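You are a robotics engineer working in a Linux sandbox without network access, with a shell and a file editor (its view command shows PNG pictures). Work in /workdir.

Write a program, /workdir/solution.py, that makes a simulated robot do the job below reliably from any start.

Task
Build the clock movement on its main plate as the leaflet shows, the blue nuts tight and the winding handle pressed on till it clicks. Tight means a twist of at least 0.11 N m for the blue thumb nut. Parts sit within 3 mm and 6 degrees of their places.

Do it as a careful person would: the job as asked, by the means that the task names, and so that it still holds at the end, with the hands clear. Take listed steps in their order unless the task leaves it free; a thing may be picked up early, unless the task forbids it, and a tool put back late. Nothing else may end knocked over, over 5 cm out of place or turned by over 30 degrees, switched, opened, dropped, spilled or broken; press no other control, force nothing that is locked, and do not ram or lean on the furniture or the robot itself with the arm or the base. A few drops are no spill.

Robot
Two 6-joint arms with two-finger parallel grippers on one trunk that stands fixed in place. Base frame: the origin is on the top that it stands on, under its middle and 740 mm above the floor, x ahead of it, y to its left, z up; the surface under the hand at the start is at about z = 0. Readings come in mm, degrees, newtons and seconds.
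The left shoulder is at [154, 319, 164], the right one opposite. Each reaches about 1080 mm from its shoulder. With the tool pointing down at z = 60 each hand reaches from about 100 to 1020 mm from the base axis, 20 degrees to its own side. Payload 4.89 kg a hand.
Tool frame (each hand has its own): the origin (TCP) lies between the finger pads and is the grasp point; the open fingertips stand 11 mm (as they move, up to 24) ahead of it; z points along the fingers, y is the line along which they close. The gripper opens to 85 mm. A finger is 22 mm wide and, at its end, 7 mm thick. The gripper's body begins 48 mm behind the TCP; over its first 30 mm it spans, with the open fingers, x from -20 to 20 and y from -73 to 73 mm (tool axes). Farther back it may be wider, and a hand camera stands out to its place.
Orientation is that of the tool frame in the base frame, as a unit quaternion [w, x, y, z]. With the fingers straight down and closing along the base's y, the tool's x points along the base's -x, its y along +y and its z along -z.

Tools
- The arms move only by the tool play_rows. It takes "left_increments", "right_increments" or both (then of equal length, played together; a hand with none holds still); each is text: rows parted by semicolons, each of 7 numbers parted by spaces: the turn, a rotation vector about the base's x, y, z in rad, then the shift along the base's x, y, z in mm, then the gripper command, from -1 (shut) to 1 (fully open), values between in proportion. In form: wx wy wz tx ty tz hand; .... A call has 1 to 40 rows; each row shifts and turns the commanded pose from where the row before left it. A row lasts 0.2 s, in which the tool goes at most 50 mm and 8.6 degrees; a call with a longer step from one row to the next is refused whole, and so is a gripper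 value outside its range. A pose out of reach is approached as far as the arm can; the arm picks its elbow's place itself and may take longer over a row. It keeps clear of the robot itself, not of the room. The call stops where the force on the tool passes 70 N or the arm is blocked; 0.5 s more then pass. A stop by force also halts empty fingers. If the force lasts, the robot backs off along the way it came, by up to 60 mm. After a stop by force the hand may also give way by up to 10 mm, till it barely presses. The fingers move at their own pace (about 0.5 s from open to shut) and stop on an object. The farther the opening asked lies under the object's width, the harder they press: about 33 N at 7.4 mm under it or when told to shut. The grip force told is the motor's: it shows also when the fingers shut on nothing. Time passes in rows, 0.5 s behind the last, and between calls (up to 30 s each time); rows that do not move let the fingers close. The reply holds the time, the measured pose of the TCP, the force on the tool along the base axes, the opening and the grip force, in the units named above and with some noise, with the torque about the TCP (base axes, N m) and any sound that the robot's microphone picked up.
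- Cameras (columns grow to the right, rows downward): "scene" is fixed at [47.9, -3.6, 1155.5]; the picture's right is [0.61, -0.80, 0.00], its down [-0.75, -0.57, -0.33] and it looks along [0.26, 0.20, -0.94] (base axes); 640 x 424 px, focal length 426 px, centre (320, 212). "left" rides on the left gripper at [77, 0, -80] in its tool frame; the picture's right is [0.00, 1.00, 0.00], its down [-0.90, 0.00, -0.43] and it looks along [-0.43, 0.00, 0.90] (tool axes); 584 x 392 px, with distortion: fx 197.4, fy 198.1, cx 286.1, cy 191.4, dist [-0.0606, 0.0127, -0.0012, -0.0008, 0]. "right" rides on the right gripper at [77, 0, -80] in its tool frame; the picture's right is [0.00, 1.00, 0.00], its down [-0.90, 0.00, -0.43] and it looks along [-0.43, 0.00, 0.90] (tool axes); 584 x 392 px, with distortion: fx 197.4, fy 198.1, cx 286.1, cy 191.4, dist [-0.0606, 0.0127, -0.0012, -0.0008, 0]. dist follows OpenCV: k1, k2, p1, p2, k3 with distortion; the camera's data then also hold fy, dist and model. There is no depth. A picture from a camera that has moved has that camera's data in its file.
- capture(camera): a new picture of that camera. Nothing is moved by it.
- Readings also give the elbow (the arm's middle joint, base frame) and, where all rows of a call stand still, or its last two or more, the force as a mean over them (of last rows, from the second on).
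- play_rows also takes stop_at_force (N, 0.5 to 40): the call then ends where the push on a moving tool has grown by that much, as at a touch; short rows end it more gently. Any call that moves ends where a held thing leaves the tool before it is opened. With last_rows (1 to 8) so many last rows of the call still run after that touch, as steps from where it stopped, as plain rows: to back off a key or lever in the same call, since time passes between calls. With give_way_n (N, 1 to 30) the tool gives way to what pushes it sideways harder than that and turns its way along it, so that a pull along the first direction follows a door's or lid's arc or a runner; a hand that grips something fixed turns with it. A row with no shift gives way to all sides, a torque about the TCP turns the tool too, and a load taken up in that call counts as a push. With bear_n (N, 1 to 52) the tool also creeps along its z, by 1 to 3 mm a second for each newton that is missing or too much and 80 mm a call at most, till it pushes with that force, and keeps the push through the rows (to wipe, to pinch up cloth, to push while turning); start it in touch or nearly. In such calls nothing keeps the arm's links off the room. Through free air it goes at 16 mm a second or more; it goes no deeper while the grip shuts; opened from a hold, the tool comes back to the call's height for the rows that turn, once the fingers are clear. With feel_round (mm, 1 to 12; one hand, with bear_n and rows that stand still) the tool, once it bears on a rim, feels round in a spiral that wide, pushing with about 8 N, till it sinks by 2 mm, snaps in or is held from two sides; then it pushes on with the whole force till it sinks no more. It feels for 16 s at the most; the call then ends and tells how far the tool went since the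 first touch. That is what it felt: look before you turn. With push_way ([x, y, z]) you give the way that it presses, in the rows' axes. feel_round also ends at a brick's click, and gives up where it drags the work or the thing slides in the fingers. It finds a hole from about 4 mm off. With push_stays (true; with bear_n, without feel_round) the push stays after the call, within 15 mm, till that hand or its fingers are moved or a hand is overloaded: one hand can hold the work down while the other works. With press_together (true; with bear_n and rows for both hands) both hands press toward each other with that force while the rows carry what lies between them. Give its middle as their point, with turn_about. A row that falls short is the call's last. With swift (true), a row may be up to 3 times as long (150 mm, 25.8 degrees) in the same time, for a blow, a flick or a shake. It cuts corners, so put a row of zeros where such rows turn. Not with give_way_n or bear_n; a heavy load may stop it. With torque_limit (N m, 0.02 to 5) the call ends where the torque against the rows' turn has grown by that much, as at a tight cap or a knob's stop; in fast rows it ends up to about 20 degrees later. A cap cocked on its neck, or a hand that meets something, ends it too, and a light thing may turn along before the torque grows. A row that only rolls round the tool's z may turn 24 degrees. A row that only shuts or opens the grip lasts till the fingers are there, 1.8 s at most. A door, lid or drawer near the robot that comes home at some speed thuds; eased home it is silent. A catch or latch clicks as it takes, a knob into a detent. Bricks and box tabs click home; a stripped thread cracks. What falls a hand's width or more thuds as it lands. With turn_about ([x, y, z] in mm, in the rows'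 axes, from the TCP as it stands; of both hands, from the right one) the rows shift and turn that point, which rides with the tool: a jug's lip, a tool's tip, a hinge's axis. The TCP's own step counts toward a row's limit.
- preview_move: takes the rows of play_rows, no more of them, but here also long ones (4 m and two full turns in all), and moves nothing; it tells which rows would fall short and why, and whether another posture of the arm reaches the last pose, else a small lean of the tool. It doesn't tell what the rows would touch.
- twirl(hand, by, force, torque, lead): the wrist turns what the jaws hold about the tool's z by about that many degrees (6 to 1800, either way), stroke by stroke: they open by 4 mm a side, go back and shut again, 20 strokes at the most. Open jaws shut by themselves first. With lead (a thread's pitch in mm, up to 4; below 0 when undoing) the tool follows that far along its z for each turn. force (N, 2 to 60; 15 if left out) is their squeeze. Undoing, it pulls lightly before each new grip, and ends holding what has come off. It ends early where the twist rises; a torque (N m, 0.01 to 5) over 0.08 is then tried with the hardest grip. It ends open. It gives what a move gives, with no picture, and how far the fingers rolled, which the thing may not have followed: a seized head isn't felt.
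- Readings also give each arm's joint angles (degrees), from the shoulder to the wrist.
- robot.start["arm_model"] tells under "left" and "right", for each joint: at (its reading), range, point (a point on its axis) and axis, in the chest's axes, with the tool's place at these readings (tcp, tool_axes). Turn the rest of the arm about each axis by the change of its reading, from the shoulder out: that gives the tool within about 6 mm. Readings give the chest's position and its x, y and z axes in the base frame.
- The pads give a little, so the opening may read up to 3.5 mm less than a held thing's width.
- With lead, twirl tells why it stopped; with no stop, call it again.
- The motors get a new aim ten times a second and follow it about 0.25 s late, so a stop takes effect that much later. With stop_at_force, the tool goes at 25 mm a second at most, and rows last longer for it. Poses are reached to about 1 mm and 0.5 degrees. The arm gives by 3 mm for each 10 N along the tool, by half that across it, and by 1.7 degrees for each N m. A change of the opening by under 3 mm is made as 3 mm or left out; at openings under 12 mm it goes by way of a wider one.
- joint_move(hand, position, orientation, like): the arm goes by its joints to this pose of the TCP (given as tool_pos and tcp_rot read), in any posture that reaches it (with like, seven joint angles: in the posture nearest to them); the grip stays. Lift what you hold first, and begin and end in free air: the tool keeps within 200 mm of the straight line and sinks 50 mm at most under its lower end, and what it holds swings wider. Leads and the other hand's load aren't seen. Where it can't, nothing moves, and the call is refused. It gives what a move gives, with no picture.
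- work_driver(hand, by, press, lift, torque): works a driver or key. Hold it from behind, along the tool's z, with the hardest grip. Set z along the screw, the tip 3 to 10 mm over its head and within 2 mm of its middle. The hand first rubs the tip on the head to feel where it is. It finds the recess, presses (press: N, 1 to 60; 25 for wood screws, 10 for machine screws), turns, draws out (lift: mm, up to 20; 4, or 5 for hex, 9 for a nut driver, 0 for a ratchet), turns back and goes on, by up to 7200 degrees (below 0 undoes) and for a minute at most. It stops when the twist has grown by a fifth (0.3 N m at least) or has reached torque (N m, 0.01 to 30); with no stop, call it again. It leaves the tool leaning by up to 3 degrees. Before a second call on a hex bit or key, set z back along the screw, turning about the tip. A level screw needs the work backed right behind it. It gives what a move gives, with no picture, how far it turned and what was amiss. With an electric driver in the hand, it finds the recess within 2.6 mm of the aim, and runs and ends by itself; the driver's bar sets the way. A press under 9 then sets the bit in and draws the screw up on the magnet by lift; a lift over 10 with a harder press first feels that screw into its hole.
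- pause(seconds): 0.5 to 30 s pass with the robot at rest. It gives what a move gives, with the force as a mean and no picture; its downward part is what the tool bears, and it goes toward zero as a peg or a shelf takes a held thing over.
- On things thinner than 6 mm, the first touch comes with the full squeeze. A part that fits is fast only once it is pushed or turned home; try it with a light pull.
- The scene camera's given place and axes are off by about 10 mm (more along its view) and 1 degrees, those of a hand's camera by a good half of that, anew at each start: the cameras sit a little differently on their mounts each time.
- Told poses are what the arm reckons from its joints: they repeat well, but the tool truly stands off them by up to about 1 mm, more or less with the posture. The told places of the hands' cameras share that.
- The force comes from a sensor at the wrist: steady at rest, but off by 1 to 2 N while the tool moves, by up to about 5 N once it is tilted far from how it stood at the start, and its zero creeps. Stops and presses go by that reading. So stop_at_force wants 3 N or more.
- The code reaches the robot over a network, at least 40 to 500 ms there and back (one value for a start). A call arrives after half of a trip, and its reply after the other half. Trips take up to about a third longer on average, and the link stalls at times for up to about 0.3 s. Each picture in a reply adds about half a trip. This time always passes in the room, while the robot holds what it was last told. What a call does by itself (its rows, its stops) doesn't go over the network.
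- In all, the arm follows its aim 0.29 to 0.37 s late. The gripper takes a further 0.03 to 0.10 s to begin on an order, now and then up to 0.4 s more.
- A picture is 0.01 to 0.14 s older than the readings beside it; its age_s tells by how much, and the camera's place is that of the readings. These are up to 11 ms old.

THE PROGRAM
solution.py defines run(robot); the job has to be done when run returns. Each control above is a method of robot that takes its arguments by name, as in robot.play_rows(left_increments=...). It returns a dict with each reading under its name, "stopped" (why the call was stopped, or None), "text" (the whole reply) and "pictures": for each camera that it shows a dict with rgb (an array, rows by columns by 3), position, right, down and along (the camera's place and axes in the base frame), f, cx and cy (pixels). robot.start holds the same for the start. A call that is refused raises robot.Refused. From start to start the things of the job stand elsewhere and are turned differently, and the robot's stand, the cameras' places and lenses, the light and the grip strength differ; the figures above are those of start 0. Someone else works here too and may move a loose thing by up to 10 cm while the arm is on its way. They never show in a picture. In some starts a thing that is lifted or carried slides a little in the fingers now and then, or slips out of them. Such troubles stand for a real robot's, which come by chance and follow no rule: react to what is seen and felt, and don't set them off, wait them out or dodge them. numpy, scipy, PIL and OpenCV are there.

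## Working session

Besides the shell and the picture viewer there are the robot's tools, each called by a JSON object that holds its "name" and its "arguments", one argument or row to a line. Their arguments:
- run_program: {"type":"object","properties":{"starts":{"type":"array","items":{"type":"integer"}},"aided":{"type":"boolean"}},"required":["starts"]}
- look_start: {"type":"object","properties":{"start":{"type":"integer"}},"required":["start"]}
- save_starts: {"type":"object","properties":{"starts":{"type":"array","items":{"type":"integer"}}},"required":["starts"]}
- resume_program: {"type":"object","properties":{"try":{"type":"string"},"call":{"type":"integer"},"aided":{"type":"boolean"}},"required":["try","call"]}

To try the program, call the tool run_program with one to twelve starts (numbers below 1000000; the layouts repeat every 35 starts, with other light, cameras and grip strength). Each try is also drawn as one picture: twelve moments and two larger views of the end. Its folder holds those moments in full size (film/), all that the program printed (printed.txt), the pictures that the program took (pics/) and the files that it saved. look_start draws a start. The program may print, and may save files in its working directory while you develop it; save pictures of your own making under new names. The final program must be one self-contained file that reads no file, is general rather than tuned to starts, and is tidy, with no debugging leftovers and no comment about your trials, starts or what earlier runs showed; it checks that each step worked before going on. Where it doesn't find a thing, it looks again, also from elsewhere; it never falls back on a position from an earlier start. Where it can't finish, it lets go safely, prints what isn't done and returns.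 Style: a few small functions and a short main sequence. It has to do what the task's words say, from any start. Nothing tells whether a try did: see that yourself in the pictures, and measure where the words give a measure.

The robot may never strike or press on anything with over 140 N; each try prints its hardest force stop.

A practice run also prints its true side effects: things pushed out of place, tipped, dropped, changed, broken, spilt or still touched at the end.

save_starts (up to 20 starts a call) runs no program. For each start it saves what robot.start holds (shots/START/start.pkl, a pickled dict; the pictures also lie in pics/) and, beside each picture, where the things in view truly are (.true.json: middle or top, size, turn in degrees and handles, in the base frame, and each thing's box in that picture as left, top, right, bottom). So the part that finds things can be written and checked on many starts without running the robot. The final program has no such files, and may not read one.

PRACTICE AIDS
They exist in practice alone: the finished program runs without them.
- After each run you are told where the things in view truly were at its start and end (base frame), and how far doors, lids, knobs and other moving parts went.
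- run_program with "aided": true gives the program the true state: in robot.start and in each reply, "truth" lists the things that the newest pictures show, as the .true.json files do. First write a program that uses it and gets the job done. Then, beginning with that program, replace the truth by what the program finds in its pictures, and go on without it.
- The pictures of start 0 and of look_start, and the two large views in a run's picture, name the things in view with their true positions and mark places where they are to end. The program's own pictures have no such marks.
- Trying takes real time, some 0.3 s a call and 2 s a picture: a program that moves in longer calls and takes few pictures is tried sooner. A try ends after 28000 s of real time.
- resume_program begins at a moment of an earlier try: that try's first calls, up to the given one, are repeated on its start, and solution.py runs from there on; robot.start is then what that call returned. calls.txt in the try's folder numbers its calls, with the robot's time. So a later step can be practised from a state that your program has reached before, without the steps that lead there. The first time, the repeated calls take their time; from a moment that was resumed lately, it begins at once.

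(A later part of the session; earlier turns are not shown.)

```bash
cd /workdir && cat solution.py && cat dev.json && wc -l src/* && cat build.sh
```

```text
import sys; sys.path.insert(0,'/workdir')
def run(robot):
    import harness; harness.main(robot)
{}
   90 src/10_base.py
  130 src/20_solids.py
   72 src/30_kit.py
  258 src/35_vision.py
  327 src/37_search.py
  186 src/40_arm.py
  143 src/50_cell.py
  108 src/55_survey.py
  289 src/60_plan.py
  300 src/70_build.py
   11 src/90_main.py
 1914 total
#!/bin/bash
cd /workdir; python3 - <<'P'
import glob
open('core.py','w').write('\n\n'.join(open(f).read() for f in sorted(glob.glob('src/*.py'))))
P
```

```bash
cd /workdir && cat src/10_base.py src/20_solids.py src/30_kit.py
```

```text
import collections
import contextlib
import functools
import heapq
import itertools

import cv2
import numpy as np
from scipy import ndimage
from scipy.spatial.transform import Rotation

AHEAD, ASIDE, UP = np.eye(3)
DOWN = np.diag([-1.0, 1.0, -1.0])


class Trouble(Exception):
    """A step did not work out."""


def unit(v):
    v = np.asarray(v, float)
    return v / np.maximum(np.linalg.norm(v, axis=-1, keepdims=True), 1e-9)


def turn(axis, degrees):
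    return cv2.Rodrigues(unit(axis) * np.radians(degrees))[0]


def heading(degrees):
    return np.array([np.cos(np.radians(degrees)), np.sin(np.radians(degrees)), 0.0])


def angle(a, b):
    return np.degrees(np.arccos(np.clip(unit(a) @ unit(b), -1, 1)))


def swing(a, b):
    """The shortest turn that takes direction a to direction b."""
    axis = np.cross(a, b)
    return turn(axis if np.linalg.norm(axis) > 1e-9 else (1, 0, 0), angle(a, b))


def frame(z, x):
    """Axes with the given z, and their x as near to the given one as may be."""
    z = unit(z)
    x = unit(x - z * (z @ x))
    return np.array([x, np.cross(z, x), z]).T


class Pose:
    """A place p and axes R; pose(points) maps points out of its frame."""

    def __init__(self, p=(0, 0, 0), R=np.eye(3)):
        self.p, self.R = np.array(p, float), np.array(R, float)

    def __call__(self, points):
        return np.asarray(points, float) @ self.R.T + self.p

    def __matmul__(self, other):
        return Pose(self(other.p), self.R @ other.R)

    def __add__(self, shift):
        return Pose(self.p + shift, self.R)

    def inverse(self):
        return Pose(-self.p @ self.R, self.R.T)

    def local(self, points):
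        return (np.asarray(points, float) - self.p) @ self.R

    def nudged(self, step):
        """Shifted by step[:3] and turned about its own origin by the rotation vector step[3:]."""
        return Pose(self.p + step[:3], cv2.Rodrigues(np.array(step[3:], float))[0] @ self.R)

    def step_to(self, other):
        return np.r_[other.p - self.p, Rotation.from_matrix(other.R @ self.R.T).as_rotvec()]

    @property
    def axis(self):
        return self.R[:, 2]

    @property
    def tilt(self):
        return angle(self.axis, UP)


@functools.cache
def downward(yaw, lean=0):
    """Tool axes with the fingers down, leaning about the line along which they close."""
    return turn(UP, yaw) @ turn(ASIDE, lean) @ DOWN
# ---------------------------------------------------------------- solid shapes


class Solid:
    """A box, or an upright cylinder with an optional bore; half holds its half sizes."""

    def __init__(self, pose, half, colour, is_round=False, bore=0.0):
        self.pose, self.half, self.colour = pose, np.array(half, float), colour
        self.is_round, self.bore = is_round, bore

    def moved(self, pose):
        return Solid(pose @ self.pose, self.half, self.colour, self.is_round, self.bore)

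    def bounds(self):
        reach = np.abs(self.pose.R) @ self.half
        return np.r_[self.pose.p - reach, self.pose.p + reach]

    def distance(self, points):
        x, y, z = np.abs(self.pose.local(points).T)
        a, b, c = self.half
        x, y, z = (np.hypot(x, y) - a, -a, z - c) if self.is_round else (x - a, y - b, z - c)
        outside = np.sqrt(np.maximum(x, 0) ** 2 + np.maximum(y, 0) ** 2 + np.maximum(z, 0) ** 2)
        return (outside + np.minimum(np.maximum(np.maximum(x, y), z), 0)).T

    def entry(self, eye, rays, grow=0.0):
        """How many ray lengths from the eye each ray enters the solid; inf where it misses."""
        o, d, half = self.pose.local(eye), np.ascontiguousarray((rays @ self.pose.R).T) + 1e-9, self.half + grow
        near, far = 0.0, np.inf
        for k in (2,) if self.is_round else range(3):
            middle, chord = -o[k] / d[k], np.abs(half[k] / d[k])
            near, far = np.maximum(near, middle - chord), np.minimum(far, middle + chord)
        if self.is_round:
            square = d[0] ** 2 + d[1] ** 2
            middle = -(d[0] * o[0] + d[1] * o[1]) / square
            miss = o[:2] @ o[:2] - middle ** 2 * square
            chord = np.sqrt(np.maximum(half[0] ** 2 - miss, 0) / square)
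            near, far = np.maximum(near, middle - chord), np.minimum(far, middle + chord)
            if self.bore:
                chord = np.sqrt(np.maximum((self.bore - grow) ** 2 - miss, 0) / square)
                near = np.where(np.abs(near - middle) < chord, middle + chord, near)
        return np.where((near < far) & (near > 0), near, np.inf).T

    def outline(self, eye, spacing):
        """Points on the edges, and on the flanks as seen from the eye, with their tangents."""
        points, tangents = [], []
        if self.is_round:
            for radius, end in itertools.product({self.half[0], self.bore} - {0}, (-1, 1)):
                a = np.linspace(0, 2 * np.pi, max(12, int(6.3 * radius / spacing)), endpoint=False)
                points.append(np.c_[radius * np.cos(a), radius * np.sin(a), 0 * a + end * self.half[2]])
                tangents.append(np.c_[-np.sin(a), np.cos(a), 0 * a])
            x, y, _ = self.pose.local(eye)
            spread = np.degrees(np.arccos(min(1, self.half[0] / max(np.hypot(x, y), 1e-6))))
            lines = [(self.half[0] * heading(np.degrees(np.arctan2(y, x)) + s * spread), 2) for s in (-1, 1)]
        else:
            lines = [(self.half * np.roll([0, a, b], k), k) for k in range(3) for a in (-1, 1) for b in (-1, 1)]
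        for middle, k in lines:
            count = int(2 * self.half[k] / spacing)
            along = ((np.arange(count) + 0.5) / max(count, 1) * 2 - 1) * self.half[k]
            points.append(middle + np.outer(along, np.eye(3)[k]))
            tangents.append(np.tile(np.eye(3)[k], (count, 1)))
        return self.pose(np.vstack(points)), np.vstack(tangents) @ self.pose.R.T

    def skin(self, spacing):
        """Points all over the surface."""
        counts = [int(np.ceil(2 * h / spacing)) + 1 for h in self.half]
        grid = np.stack(np.meshgrid(*[np.linspace(-1, 1, n) for n in counts]), -1).reshape(-1, 3)
        grid = grid[np.abs(grid).max(1) == 1]
        if self.is_round:
            grid[:, :2] = unit(grid[:, :2]) * np.abs(grid[:, :2]).max(1, keepdims=True)
        return self.pose(grid * self.half)


def drum(diameter, bottom, top, colour=None, bore=0.0, at=(0, 0)):
    half = (diameter / 2, diameter / 2, (top - bottom) / 2)
    return Solid(Pose((*at, (top + bottom) / 2)), half, colour, True, bore / 2)


def block(x, y, z, colour=None):
    spans = np.sort([x, y, z], axis=1)
    return Solid(Pose(spans.mean(1)), (spans[:, 1] - spans[:, 0]) / 2, colour)


def bar(a, b, width, depth, colour=None, normal=UP):
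    a, b = np.array(a, float), np.array(b, float)
    axes = np.c_[unit(b - a), np.cross(normal, unit(b - a)), normal]
    return Solid(Pose((a + b) / 2, axes), (np.linalg.norm(b - a) / 2, width / 2, depth / 2), colour)


def placed(solids, pose):
    return [solid.moved(pose) for solid in solids]


def distance(solids, points):
    return np.min([solid.distance(points) for solid in solids], axis=0)


def nearby(solids, points, reach):
    """The solids that may be within reach of one of the points."""
    bounds = np.reshape([solid.bounds for solid in solids], (-1, 6))
    close = (bounds[:, :3] < points.max(0) + reach) & (bounds[:, 3:] > points.min(0) - reach)
    return list(itertools.compress(solids, close.all(1)))


def gap(points, solids, most=15.0):
    """The least distance from the points to the solids, up to most."""
    return min([most] + [solid.distance(points).min() for solid in nearby(solids, points, most)])


def skin(solids, spacing):
    return np.vstack([solid.skin(spacing) for solid in solids])


def fingertip(opening):
    """How far the fingertips stand ahead of the TCP."""
    return np.sqrt(57.15 ** 2 - (opening / 2 - 5) ** 2) - 32.5


def gripper(opening):
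    """The hand in its tool frame, pads first."""
    tip, pad = fingertip(opening), opening / 2
    across = np.array([1.0, 0, 0])
    solids = [block((-half, half), (s * (pad + inner), s * (pad + outer)), (tip - 37 - back, tip - back))
              for half, inner, outer, back in ((11, 0, 7, 0), (10, 6, 14, 5)) for s in (-1, 1)]
    for s in (-1, 1):
        solids += [block((-15, 15), (s * pad, s * (pad + 33)), (tip - 57, tip - 40)),
                   bar((0, s * (pad + 26), tip - 45), (0, s * (62 + pad / 5), -70 - pad * 0.6), 16, 36, normal=across),
                   bar((0, s * (pad + 8), tip - 42), (0, s * 13, -80), 14, 40, normal=across)]
    return solids + [block((-20, 20), (-42, 42), (-103, -48)), drum(77, -150, -101),
                     block((-58, -30), (-18, 18), (-126, -85)), block((40, 100), (-17, 17), (-122, -82))]
# ---------------------------------------------------------------- the kit, in mm

BRASS, COPPER, STEEL, BLUE, WOOD, MAT = range(6)
MIRROR, NOTHING = -1, -2  # polished shafts look like steel, or like what is round them

# Places on the main plate: x to the right and y away, as in the leaflet's view from above.
ARBORS = {"barrel": (-58.0, -8.0), "centre": (-29.8, 11.8), "third": (-4.1, -6.2), "fourth": (9.9, 18.1),
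          "escape": (34.3, 22.4), "fork": (47.5, 3.6), "balance": (63.6, -19.3)}
STUDS = [(-86.0, -41.0), (-36.0, 50.0), (-10.0, -45.0), (87.0, 10.0)]
BOARD_TOP, PLATE_TOP, COLLAR_TOP, ARBOR_TOP, STUD_TOP, BARREL_ARBOR_TOP = 8.0, 26.0, 27.0, 76.0, 84.0, 91.0
PLATE = ([block((-112, 112), (-71, 71), (0, 6), STEEL),
          block((-98, 98), (-51, 51), (23, PLATE_TOP), STEEL), block((-88, 88), (-61, 61), (23, PLATE_TOP), STEEL)]
         + [drum(20, 23, PLATE_TOP, STEEL, at=(x, y)) for x in (-88, 88) for y in (-51, 51)]
         + [block((x - 9, x + 9), (y * 61.5, y * 67), (6, 28), STEEL) for x in (-62, 62) for y in (-1, 1)]
         + [drum(7.4, 6, 7.3, BLUE, at=(x, y)) for x in (-104, 104) for y in (-64, 64)]
         + [drum(8.2, PLATE_TOP, COLLAR_TOP, BRASS, at=at) for at in ARBORS.values()]
         + [drum(3.5, COLLAR_TOP, BARREL_ARBOR_TOP if name == "barrel" else ARBOR_TOP, STEEL, at=at)
            for name, at in ARBORS.items()]
         + [drum(4.8, PLATE_TOP, STUD_TOP, STEEL, at=at) for at in STUDS])


def hub(bottom, top=42, colour=BRASS, diameter=11.7):
    return drum(diameter, bottom, top, colour, bore=3.8)


def wheel(colour, outside, inside, level):
    return [hub(level + 2.4), drum(outside, level, level + 2.4, colour, bore=inside), drum(11.6, 0, level, MIRROR)]


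def ring(x):
    return Solid(Pose((x, 0, 26.4), turn((1, 0, 0), 90)), (8.7, 8.7, 1.5), BRASS, True, 3.3)


def bridge(holes):
    ends = [np.array([*hole, 2.0]) for hole in holes]
    return ([drum(18, 0, 4, BRASS, 5.3, hole) if hole in STUDS else drum(15, 0, 4, BRASS, 4.2, hole) for hole in holes]
            + [bar(a + 4 * unit(b - a), b - 4 * unit(b - a), 10, 4, BRASS) for a, b in zip(ends, ends[1:])])


HOLES = {"barrel bridge": [STUDS[0], ARBORS["barrel"], ARBORS["centre"], STUDS[1]],
         "train bridge": [STUDS[2], *list(ARBORS.values())[2:], STUDS[3]]}
SHAPES = {
    "barrel": [hub(17.7, colour=MIRROR), drum(50.3, 4, 17.7, BRASS), drum(57, 1, 4, BRASS)],
    "centre": wheel(BRASS, 50, 42, 20.4),
    "third": wheel(COPPER, 44.5, 35.5, 24),
    "fourth": wheel(STEEL, 37, 29.2, 27.7),
    "escape": wheel(BLUE, 25.5, 15.5, 30.6),
    "fork": [hub(33.4), drum(8.8, 0, 31.2, MIRROR), bar((0, 0, 32.3), (-18.5, 0, 32.3), 3.3, 2.2, STEEL)]
            + [bar((-17, y / 4, 32.3), (-21, y, 32.3), 1.7, 2.2, STEEL) for y in (-2.6, 2.6)]
            + [bar((2, 0, 32.3), (8, y, 32.3), 3.5, 2.2, STEEL) for y in (-15.6, 15.6)]
            + [block((9, 11.7), (y - 1.2, y + 1.2), (31.2, 33.4), COPPER) for y in (-13, 13)],
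    "balance": [hub(38), drum(40, 35.2, 38, COPPER, bore=34.5), drum(8.8, 0, 35.2, MIRROR),
                drum(30, 38, 38.4, STEEL, bore=13)],
    "pillar": [drum(11.7, 0, 44, BRASS, bore=4.8)],
    "nut": [drum(17.5, 4.3, 13, BLUE, bore=4.6), drum(12, 0, 4.3, BLUE)],
    "ratchet": [hub(3, 11, STEEL, 12.7), drum(28.7, 0, 3, STEEL, bore=3.8)],
    "handle": [drum(10.3, 0, 15.7, BRASS), block((-7, 7), (-1.5, 1.5), (15.7, 22), BRASS), ring(-10.8), ring(10.8)],
    **{name: bridge(holes) for name, holes in HOLES.items()}}


def seat_at(place, height, yaw=0):
    return Pose((*place, height), turn(UP, yaw))


# The leaflet's steps: each part, its seat on the plate, and the height at which it meets its pin.
STEPS = ([("barrel", seat_at(ARBORS["barrel"], 28), BARREL_ARBOR_TOP)]
         + [(name, seat_at(ARBORS[name], 28, 125 if name == "fork" else 0), ARBOR_TOP) for name in list(ARBORS)[1:]]
         + [("pillar", seat_at(stud, PLATE_TOP), STUD_TOP) for stud in STUDS]
         + [("barrel bridge", seat_at((0, 0), 70), BARREL_ARBOR_TOP), ("train bridge", seat_at((0, 0), 70), STUD_TOP)]
         + [("nut", seat_at(stud, 74), STUD_TOP) for stud in STUDS]
         + [("ratchet", seat_at(ARBORS["barrel"], 74), BARREL_ARBOR_TOP),
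            ("handle", seat_at(ARBORS["barrel"], 85), BARREL_ARBOR_TOP)])
```

```bash
cd /workdir && cat src/40_arm.py src/50_cell.py
```

```text
# ---------------------------------------------------------------- the arms

UPPER_ARM, FOREARM, WRIST_LINK, HAND_LENGTH = 425.0, 392.0, 100.0, 242.0
SHOULDER_OFFSET, WRIST_OFFSET = 138.0, 134.0
STILL = [np.zeros(6)] * 2
READY, RAISED, PARKED = (0, 400, 620, 90, 90, 0), (20, 380, 880, 90, 90, 0), (90, 280, 935, 90, 90, 0)


class Linkage:
    """One arm's geometry. A posture is (azimuth, wrist radius, wrist height, pitch, lean, roll)."""

    def __init__(self, start, side):
        self.foot = np.add(start["arm_model"][side]["point"][0], start["chest position"])
        self.mirror = np.array([1.0, -np.sign(self.foot[1]), 1.0])

    def plane(self, azimuth):
        return heading(azimuth) * self.mirror, heading(azimuth + 90) * self.mirror

    def posture(self, tool):
        wrist = tool.p - HAND_LENGTH * tool.axis - self.foot
        x, y, z = (wrist * self.mirror)
        radius = np.sqrt(max(x * x + y * y - WRIST_OFFSET ** 2, 0))
        azimuth = np.degrees(np.arctan2(y, x) - np.arctan2(WRIST_OFFSET, radius))
        out, side = self.plane(azimuth)
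        pitch = np.degrees(np.arctan2(tool.axis @ out, -tool.axis[2]))
        link = np.cos(np.radians(pitch)) * out + np.sin(np.radians(pitch)) * UP
        roll = np.degrees(np.arctan2(tool.R[:, 1] @ link, -tool.R[:, 0] @ link))
        return np.array([azimuth, radius, z + self.foot[2], 90 - pitch, angle(tool.axis, side), roll])

    def tool(self, posture):
        azimuth, radius, height, pitch, lean, roll = posture
        out, side = self.plane(azimuth)
        pitch, lean, roll = np.radians([pitch, lean, roll])
        link = np.sin(pitch) * out + np.cos(pitch) * UP
        z = np.cos(lean) * side + np.sin(lean) * (np.cos(pitch) * out - np.sin(pitch) * UP)
        x = -np.cos(roll) * link + np.sin(roll) * np.cross(z, -link)
        wrist = self.foot + radius * out + WRIST_OFFSET * side + (height - self.foot[2]) * UP
        return Pose(wrist + HAND_LENGTH * z, np.c_[x, np.cross(z, x), z])

    def links(self, posture, spare=12):
        """Balls (x, y, z, radius) that cover the arm, or None where the posture is too near its limits."""
        azimuth, radius, height, pitch, lean, roll = posture
        out, side = self.plane(azimuth)
        r = radius - WRIST_LINK * np.sin(np.radians(pitch))
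        h = height - self.foot[2] - WRIST_LINK * np.cos(np.radians(pitch))
        bend = (r * r + h * h - UPPER_ARM ** 2 - FOREARM ** 2) / (2 * UPPER_ARM * FOREARM)
        if min(180 - abs(roll), radius - 168, 177 - abs(azimuth), 77 - abs(lean - 90), 500 * (0.994 - abs(bend))) < spare:
            return None
        bend = np.arccos(np.clip(bend, -1, 1))
        lift = np.arctan2(r, h) - np.arctan2(FOREARM * np.sin(bend), UPPER_ARM + FOREARM * np.cos(bend))
        elbow = self.foot + UPPER_ARM * (np.sin(lift) * out + np.cos(lift) * UP)
        knuckle = self.foot + r * out + h * UP
        tool = self.tool(posture)
        wrist = tool.p - HAND_LENGTH * tool.axis
        chain = [(self.foot + SHOULDER_OFFSET * side, 62), (elbow + SHOULDER_OFFSET * side, 68), (elbow, 72),
                 (knuckle + 30 * unit(knuckle - elbow), 55), (knuckle + WRIST_OFFSET * side, 55), (wrist, 55),
                 (tool.p - 120 * tool.axis, 45)]
        return np.vstack([np.linspace(np.r_[a], np.r_[b], 6) for a, b in zip(chain, chain[1:])])

    def arc(self, start, goal, pace=49.0):
        """Tool poses from start to goal, swinging round the arm's foot."""
        a, b = self.posture(start), self.posture(goal)
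        count = 1
        while True:
            poses = [self.tool(posture) for posture in np.linspace(a, b, count + 1)]
            for pose, z in zip(poses, np.linspace(start.p[2], goal.p[2], count + 1)):
                pose.p[2] = z
            steps = np.array([p.step_to(q) for p, q in zip(poses, poses[1:])])
            excess = (np.linalg.norm(steps.reshape(-1, 2, 3), axis=2) / (pace, 0.147)).max()
            if excess <= 1:
                return poses
            count = max(count + 1, int(count * excess))


def row_text(steps, grip):
    return "; ".join(" ".join(f"{v:.5f}" for v in (*step[3:], *step[:3], grip)) for step in steps)


class Hand:
    """One arm with its gripper and camera.

    The offset brings its readings into line with the other arm's; the load is the part last taken, in the tool's frame.
    """

    def __init__(self, robot, side):
        self.robot, self.side = robot, side
        self.linkage = Linkage(robot.start, side)
        self.reply = robot.start
        self.opening, self.load, self.last_sound = 85.0, None, ""
        self.mount, self.offset = Pose(), np.zeros(3)

    def reading(self, name):
        return np.array(self.reply[f"{self.side}_{name}"])

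    @property
    def pose(self):
        w, x, y, z = self.reading("tcp_rot")
        return Pose(self.reading("tool_pos") + self.offset, Rotation.from_quat([x, y, z, w]).as_matrix())

    @property
    def width(self):
        return float(self.reading("grip_width"))

    @property
    def push(self):
        """The upward force on the tool."""
        return float(self.reading("ft_force")[2])

    def play(self, steps, **options):
        """Plays the steps; tells whether something stopped them."""
        for i in range(0, len(steps), 40):
            rows = {f"{self.side}_increments": row_text(steps[i:i + 40], self.opening / 42.5 - 1)}
            try:
                self.reply = self.robot.play_rows(**rows, **options)
            except self.robot.Refused as refusal:
                raise Trouble(f"a move was refused: {refusal}") from refusal
            self.last_sound = str(self.reply.get("heard") or self.last_sound)
            if self.reply["stopped"]:
                return True
        return False

    def allows(self, poses):
        """Whether the arm can go through these poses without meeting the robot."""
        poses = [poses[i] for i in np.unique(np.linspace(0, len(poses) - 1, 41).round().astype(int))]
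        rows = row_text([a.step_to(b) for a, b in zip(poses, poses[1:])], self.opening / 42.5 - 1)
        try:
            return "every row is in reach" in self.robot.preview_move(**{f"{self.side}_increments": rows})["text"]
        except self.robot.Refused:
            return False

    def look(self):
        return View(self.robot.capture(camera=self.side)["pictures"][self.side], self)

    def follow(self, poses, rest=1, **options):
        return self.play([a.step_to(b) for a, b in zip(poses, poses[1:])] + [np.zeros(6)] * rest, **options)

    def slide(self, goal, pace=45.0, **options):
        return self.follow(line(self.pose, goal, pace), **options)

    def settle(self, goal):
        """Corrects the pose till the readings agree with the goal."""
        for _ in range(5):
            if self.slide(goal, 10, rest=2):
                raise Trouble(f"the hand was stopped: {self.reply['stopped']}")
            error = self.pose.step_to(goal)
            if np.linalg.norm(error[:2]) < 0.35 and abs(error[2]) < 1 and np.linalg.norm(error[3:]) < 0.005:
                return

    def lower(self, height, slowly=7.0, force=4.0):
        """Goes straight down, the last stretch slowly, and tells whether it met something.

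        A touch well above the height is only believed when it comes again.
        """
        free = self.push
        while True:
            start = self.pose
            drop = max(start.p[2] - height, 0.0)
            depths = [d for d in range(int(drop) + 1) if d % 4 == 0 or not 3 < d < drop - slowly] + [drop]
            if not self.follow([start + UP * -depth for depth in depths], rest=2, stop_at_force=force):
                return False
            self.ease_off(free)
            if self.pose.p[2] > start.p[2] - 1.5 or self.pose.p[2] < height + 4.5:
                return True

    def ease_off(self, free):
        for _ in range(5):
            if self.push - free > 1.5:
                self.play([np.r_[0, 0, 0.2 + 0.25 * (self.push - free), 0, 0, 0], *STILL])

    def lift(self, height, pace=8.0):
        if self.slide(self.pose + height * UP, pace):
            raise Trouble(f"the lift was cut short: {self.reply['stopped']}")

    @property
    def holds(self):
        return self.opening == 0 and self.width > 1.2

    def grip(self, opening):
        self.opening = min(opening, 85.0)
        self.play(STILL)


def line(start, goal, pace=45.0):
    step = start.step_to(goal)
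    count = int(max(1, np.ceil(np.linalg.norm(step[:3]) / pace), np.ceil(np.linalg.norm(step[3:]) / 0.148)))
    return [start.nudged(step * k / count) for k in range(count + 1)]
# ---------------------------------------------------------------- getting about

TRAVEL = 170.0
STAND = [drum(106, 0, 40), block((-50, 50), (-30, 30), (40, 95)), block((-140, 76), (-28, 28), (92, 108)),
         bar((-20, 0, 100), (-140, 0, 1000), 44, 44, normal=unit((15, 0, 2)))]


def easel(foot, half_width):
    return block((-half_width, half_width), (0, 300), (-150, 0)).moved(foot @ Pose(R=turn(AHEAD, 60)))


def furniture(plate):
    """The two walls, the neighbouring kit, the bench's edge, and the room within which the two leaflets stand."""
    return placed([block((628, 1500), (-1500, 1500), (0, 2000)), block((-1500, 1500), (436, 1500), (0, 2000)),
                   block((-1000, -425), (-120, 230), (0, 100)), block((-600, 600), (-900, -308), (-2, 0)),
                   easel(Pose((-660, 238, 0)), 240), easel(Pose((0, 235, 0)), 250)], plate)


@functools.cache
def hand_skin(opening):
    """Points on the fingers' ends, and sparser ones on the rest of the hand."""
    solids = gripper(opening)
    return skin(solids[:4], 2.5), skin(solids[4:], 7)


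def raised(pose, height=TRAVEL):
    return pose + UP * max(0.0, height - pose.p[2])


def viewpoints(target, height, yaw, tilt=0.0):
    """Tool poses from which the camera sees the target, those nearest to the wish first."""
    choices = itertools.product(range(-180, 180, 20), (0, -0.5, 0.5, -1, 1, -1.6, 1.6), (0, 25, 60, 110, 180))
    for swerve, aside, extra in sorted(choices, key=lambda c: abs(c[0]) / 50 + abs(c[1]) * 1.5 + c[2] / 50):
        axes = downward(yaw + swerve, -tilt)
        far = height + extra
        yield Pose(target + axes @ (0.4 * (far + 80) - 77, aside * far, -far), axes)


class Cell:
    """Both hands, of which one works while the other is parked, and all they must keep clear of."""

    def __init__(self, robot):
        self.hands = Hand(robot, "left"), Hand(robot, "right")
        self.hand = self.hands[1]
        self.body = STAND + [drum(156, 0, 235, at=hand.linkage.foot[:2]) for hand in self.hands]
        self.plate = self.floor = self.last_seen = None
        self.furniture, self.main_plate = [], []
        self.parts, self.built, self.failures = [], [], []

    def set_plate(self, plate):
        self.plate, self.furniture, self.main_plate = plate, furniture(plate), placed(PLATE, plate)

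    def spread(self):
        """Brings each arm to its own side, first the one that stands farther in."""
        for self.hand in sorted(self.hands, key=lambda hand: -hand.linkage.posture(hand.pose)[0]):
            self.go(self.hand.linkage.tool(READY))
        self.hand = self.hands[1]

    def park(self):
        if not all(self.go(self.hand.linkage.tool(posture)) for posture in (RAISED, PARKED)):
            raise Trouble(f"the {self.hand.side} arm could not be parked")

    def use(self, hand):
        if hand is not self.hand:
            self.park()
            self.hand = hand

    def by_ease(self, point):
        """The hands, the one that works more easily at this point first."""
        return sorted(self.hands, key=lambda hand: abs(np.linalg.norm((point - hand.linkage.foot)[:2]) - 540))

    def obstacles(self, but=None):
        parts = [solid for part in self.parts + self.built if part is not but for solid in part.solids]
        return self.main_plate + parts + (self.floor.pegs if self.floor else [])

    def arm_fits(self, hand, tool, obstacles=(), spare=12):
        links = hand.linkage.links(hand.linkage.posture(tool), spare)
        if links is None:
            return False
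        centres, radii = links[:, :3], links[:, 3]
        return (all((solid.distance(centres) > radii + spare).all() for solid in self.furniture)
                and all((solid.distance(centres) > radii + 6).all() for solid in nearby(obstacles, centres, 70))
                and (centres[:, 2] > radii + 15).all())

    def clearance(self, hand, tool, opening, obstacles, rises=(0,)):
        """How far the hand stays from everything at this pose and so far above it; negative where it cannot be."""
        fingers, rest = (tool(points) for points in hand_skin(round(opening)))
        if rest[:, 2].min() < 13 or not self.arm_fits(hand, tool, obstacles):
            return -1.0
        fixed = self.furniture + self.body
        return min(gap(np.vstack([fingers + rise * UP for rise in rises]), obstacles), gap(rest, obstacles, 19) - 4,
                   gap(fingers, fixed, 17) - 2, gap(rest, fixed, 22) - 7)

    def skim(self, poses):
        """The poses at the least heights at which the hand and its load pass well over everything on the bench."""
        load = self.hand.load
        points = np.vstack([load.pose(load.kind.skin), *hand_skin(round(self.hand.width))])[::5]
        bounds, heights = np.array([solid.bounds for solid in self.obstacles()]), []
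        for pose in poses:
            places = pose(points)[:, None]
            over = ((places[..., :2] > bounds[:, :2] - 18) & (places[..., :2] < bounds[:, 3:5] + 18)).all(-1)
            heights.append(pose.p[2] + 12 + (np.where(over, bounds[:, 5], 12) - places[..., 2]).max())
        return [Pose((*pose.p[:2], z), pose.R) for pose, z in zip(poses, ndimage.maximum_filter1d(heights, 3))]

    def crossings(self, goal):
        """Ways across to over the goal. A load is kept low where that can be done, so that it cannot fall far."""
        hand, obstacles = self.hand, self.obstacles()
        start, end = raised(hand.pose), raised(goal)
        if hand.holds:
            low = self.skim(hand.linkage.arc(start, end, 25))
            if all(self.clearance(hand, pose, hand.width, obstacles) > 0.5 for pose in low):
                yield low
        azimuth, radius, *_, roll = (hand.linkage.posture(start) + hand.linkage.posture(end)) / 2
        detours = [hand.linkage.tool((min(azimuth, most), max(radius, 400), height, 90, 90, roll))
                   for most in (35, 10) for height in (450, 600, 800)]
        spare = 12 if self.arm_fits(hand, start) else -3
        for stops in [(start, end)] + [(start, detour, end) for detour in detours]:
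            across = [pose for a, b in zip(stops, stops[1:]) for pose in hand.linkage.arc(a, b)[1:]]
            if all(self.arm_fits(hand, pose, spare=spare) for pose in across):
                yield [start, *across]

    def route(self, goal, onward=()):
        """Poses that lead up, over and down to the goal, from where the onward ones can follow; or None."""
        for across in self.crossings(goal):
            stops = [self.hand.pose, *across, goal]
            poses = stops[:1] + [pose for a, b in zip(stops, stops[1:]) for pose in line(a, b, 49.5)[1:]]
            if self.hand.allows([*poses, *onward]):
                return poses
        return None

    def go(self, goal, onward=()):
        """Moves there if there is a way; tells whether there was."""
        poses = self.route(goal, onward)
        if poses and (self.hand.follow(poses) or np.linalg.norm(self.hand.pose.p - goal.p) > 6):
            raise Trouble(f"the way was cut short: {self.hand.reply['stopped']}")
        return poses is not None

    def look_at(self, target, height, yaw, tilt=0.0):
        """A list with one picture of the target, empty if the working hand finds no viewpoint."""
        hand, obstacles = self.hand, self.obstacles()
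        free = (pose for pose in viewpoints(target, height, yaw, tilt)
                if self.clearance(hand, pose, max(hand.opening, hand.width), obstacles) > 12)
        return [hand.look()] if any(self.go(pose) for pose in itertools.islice(free, 8)) else []
```

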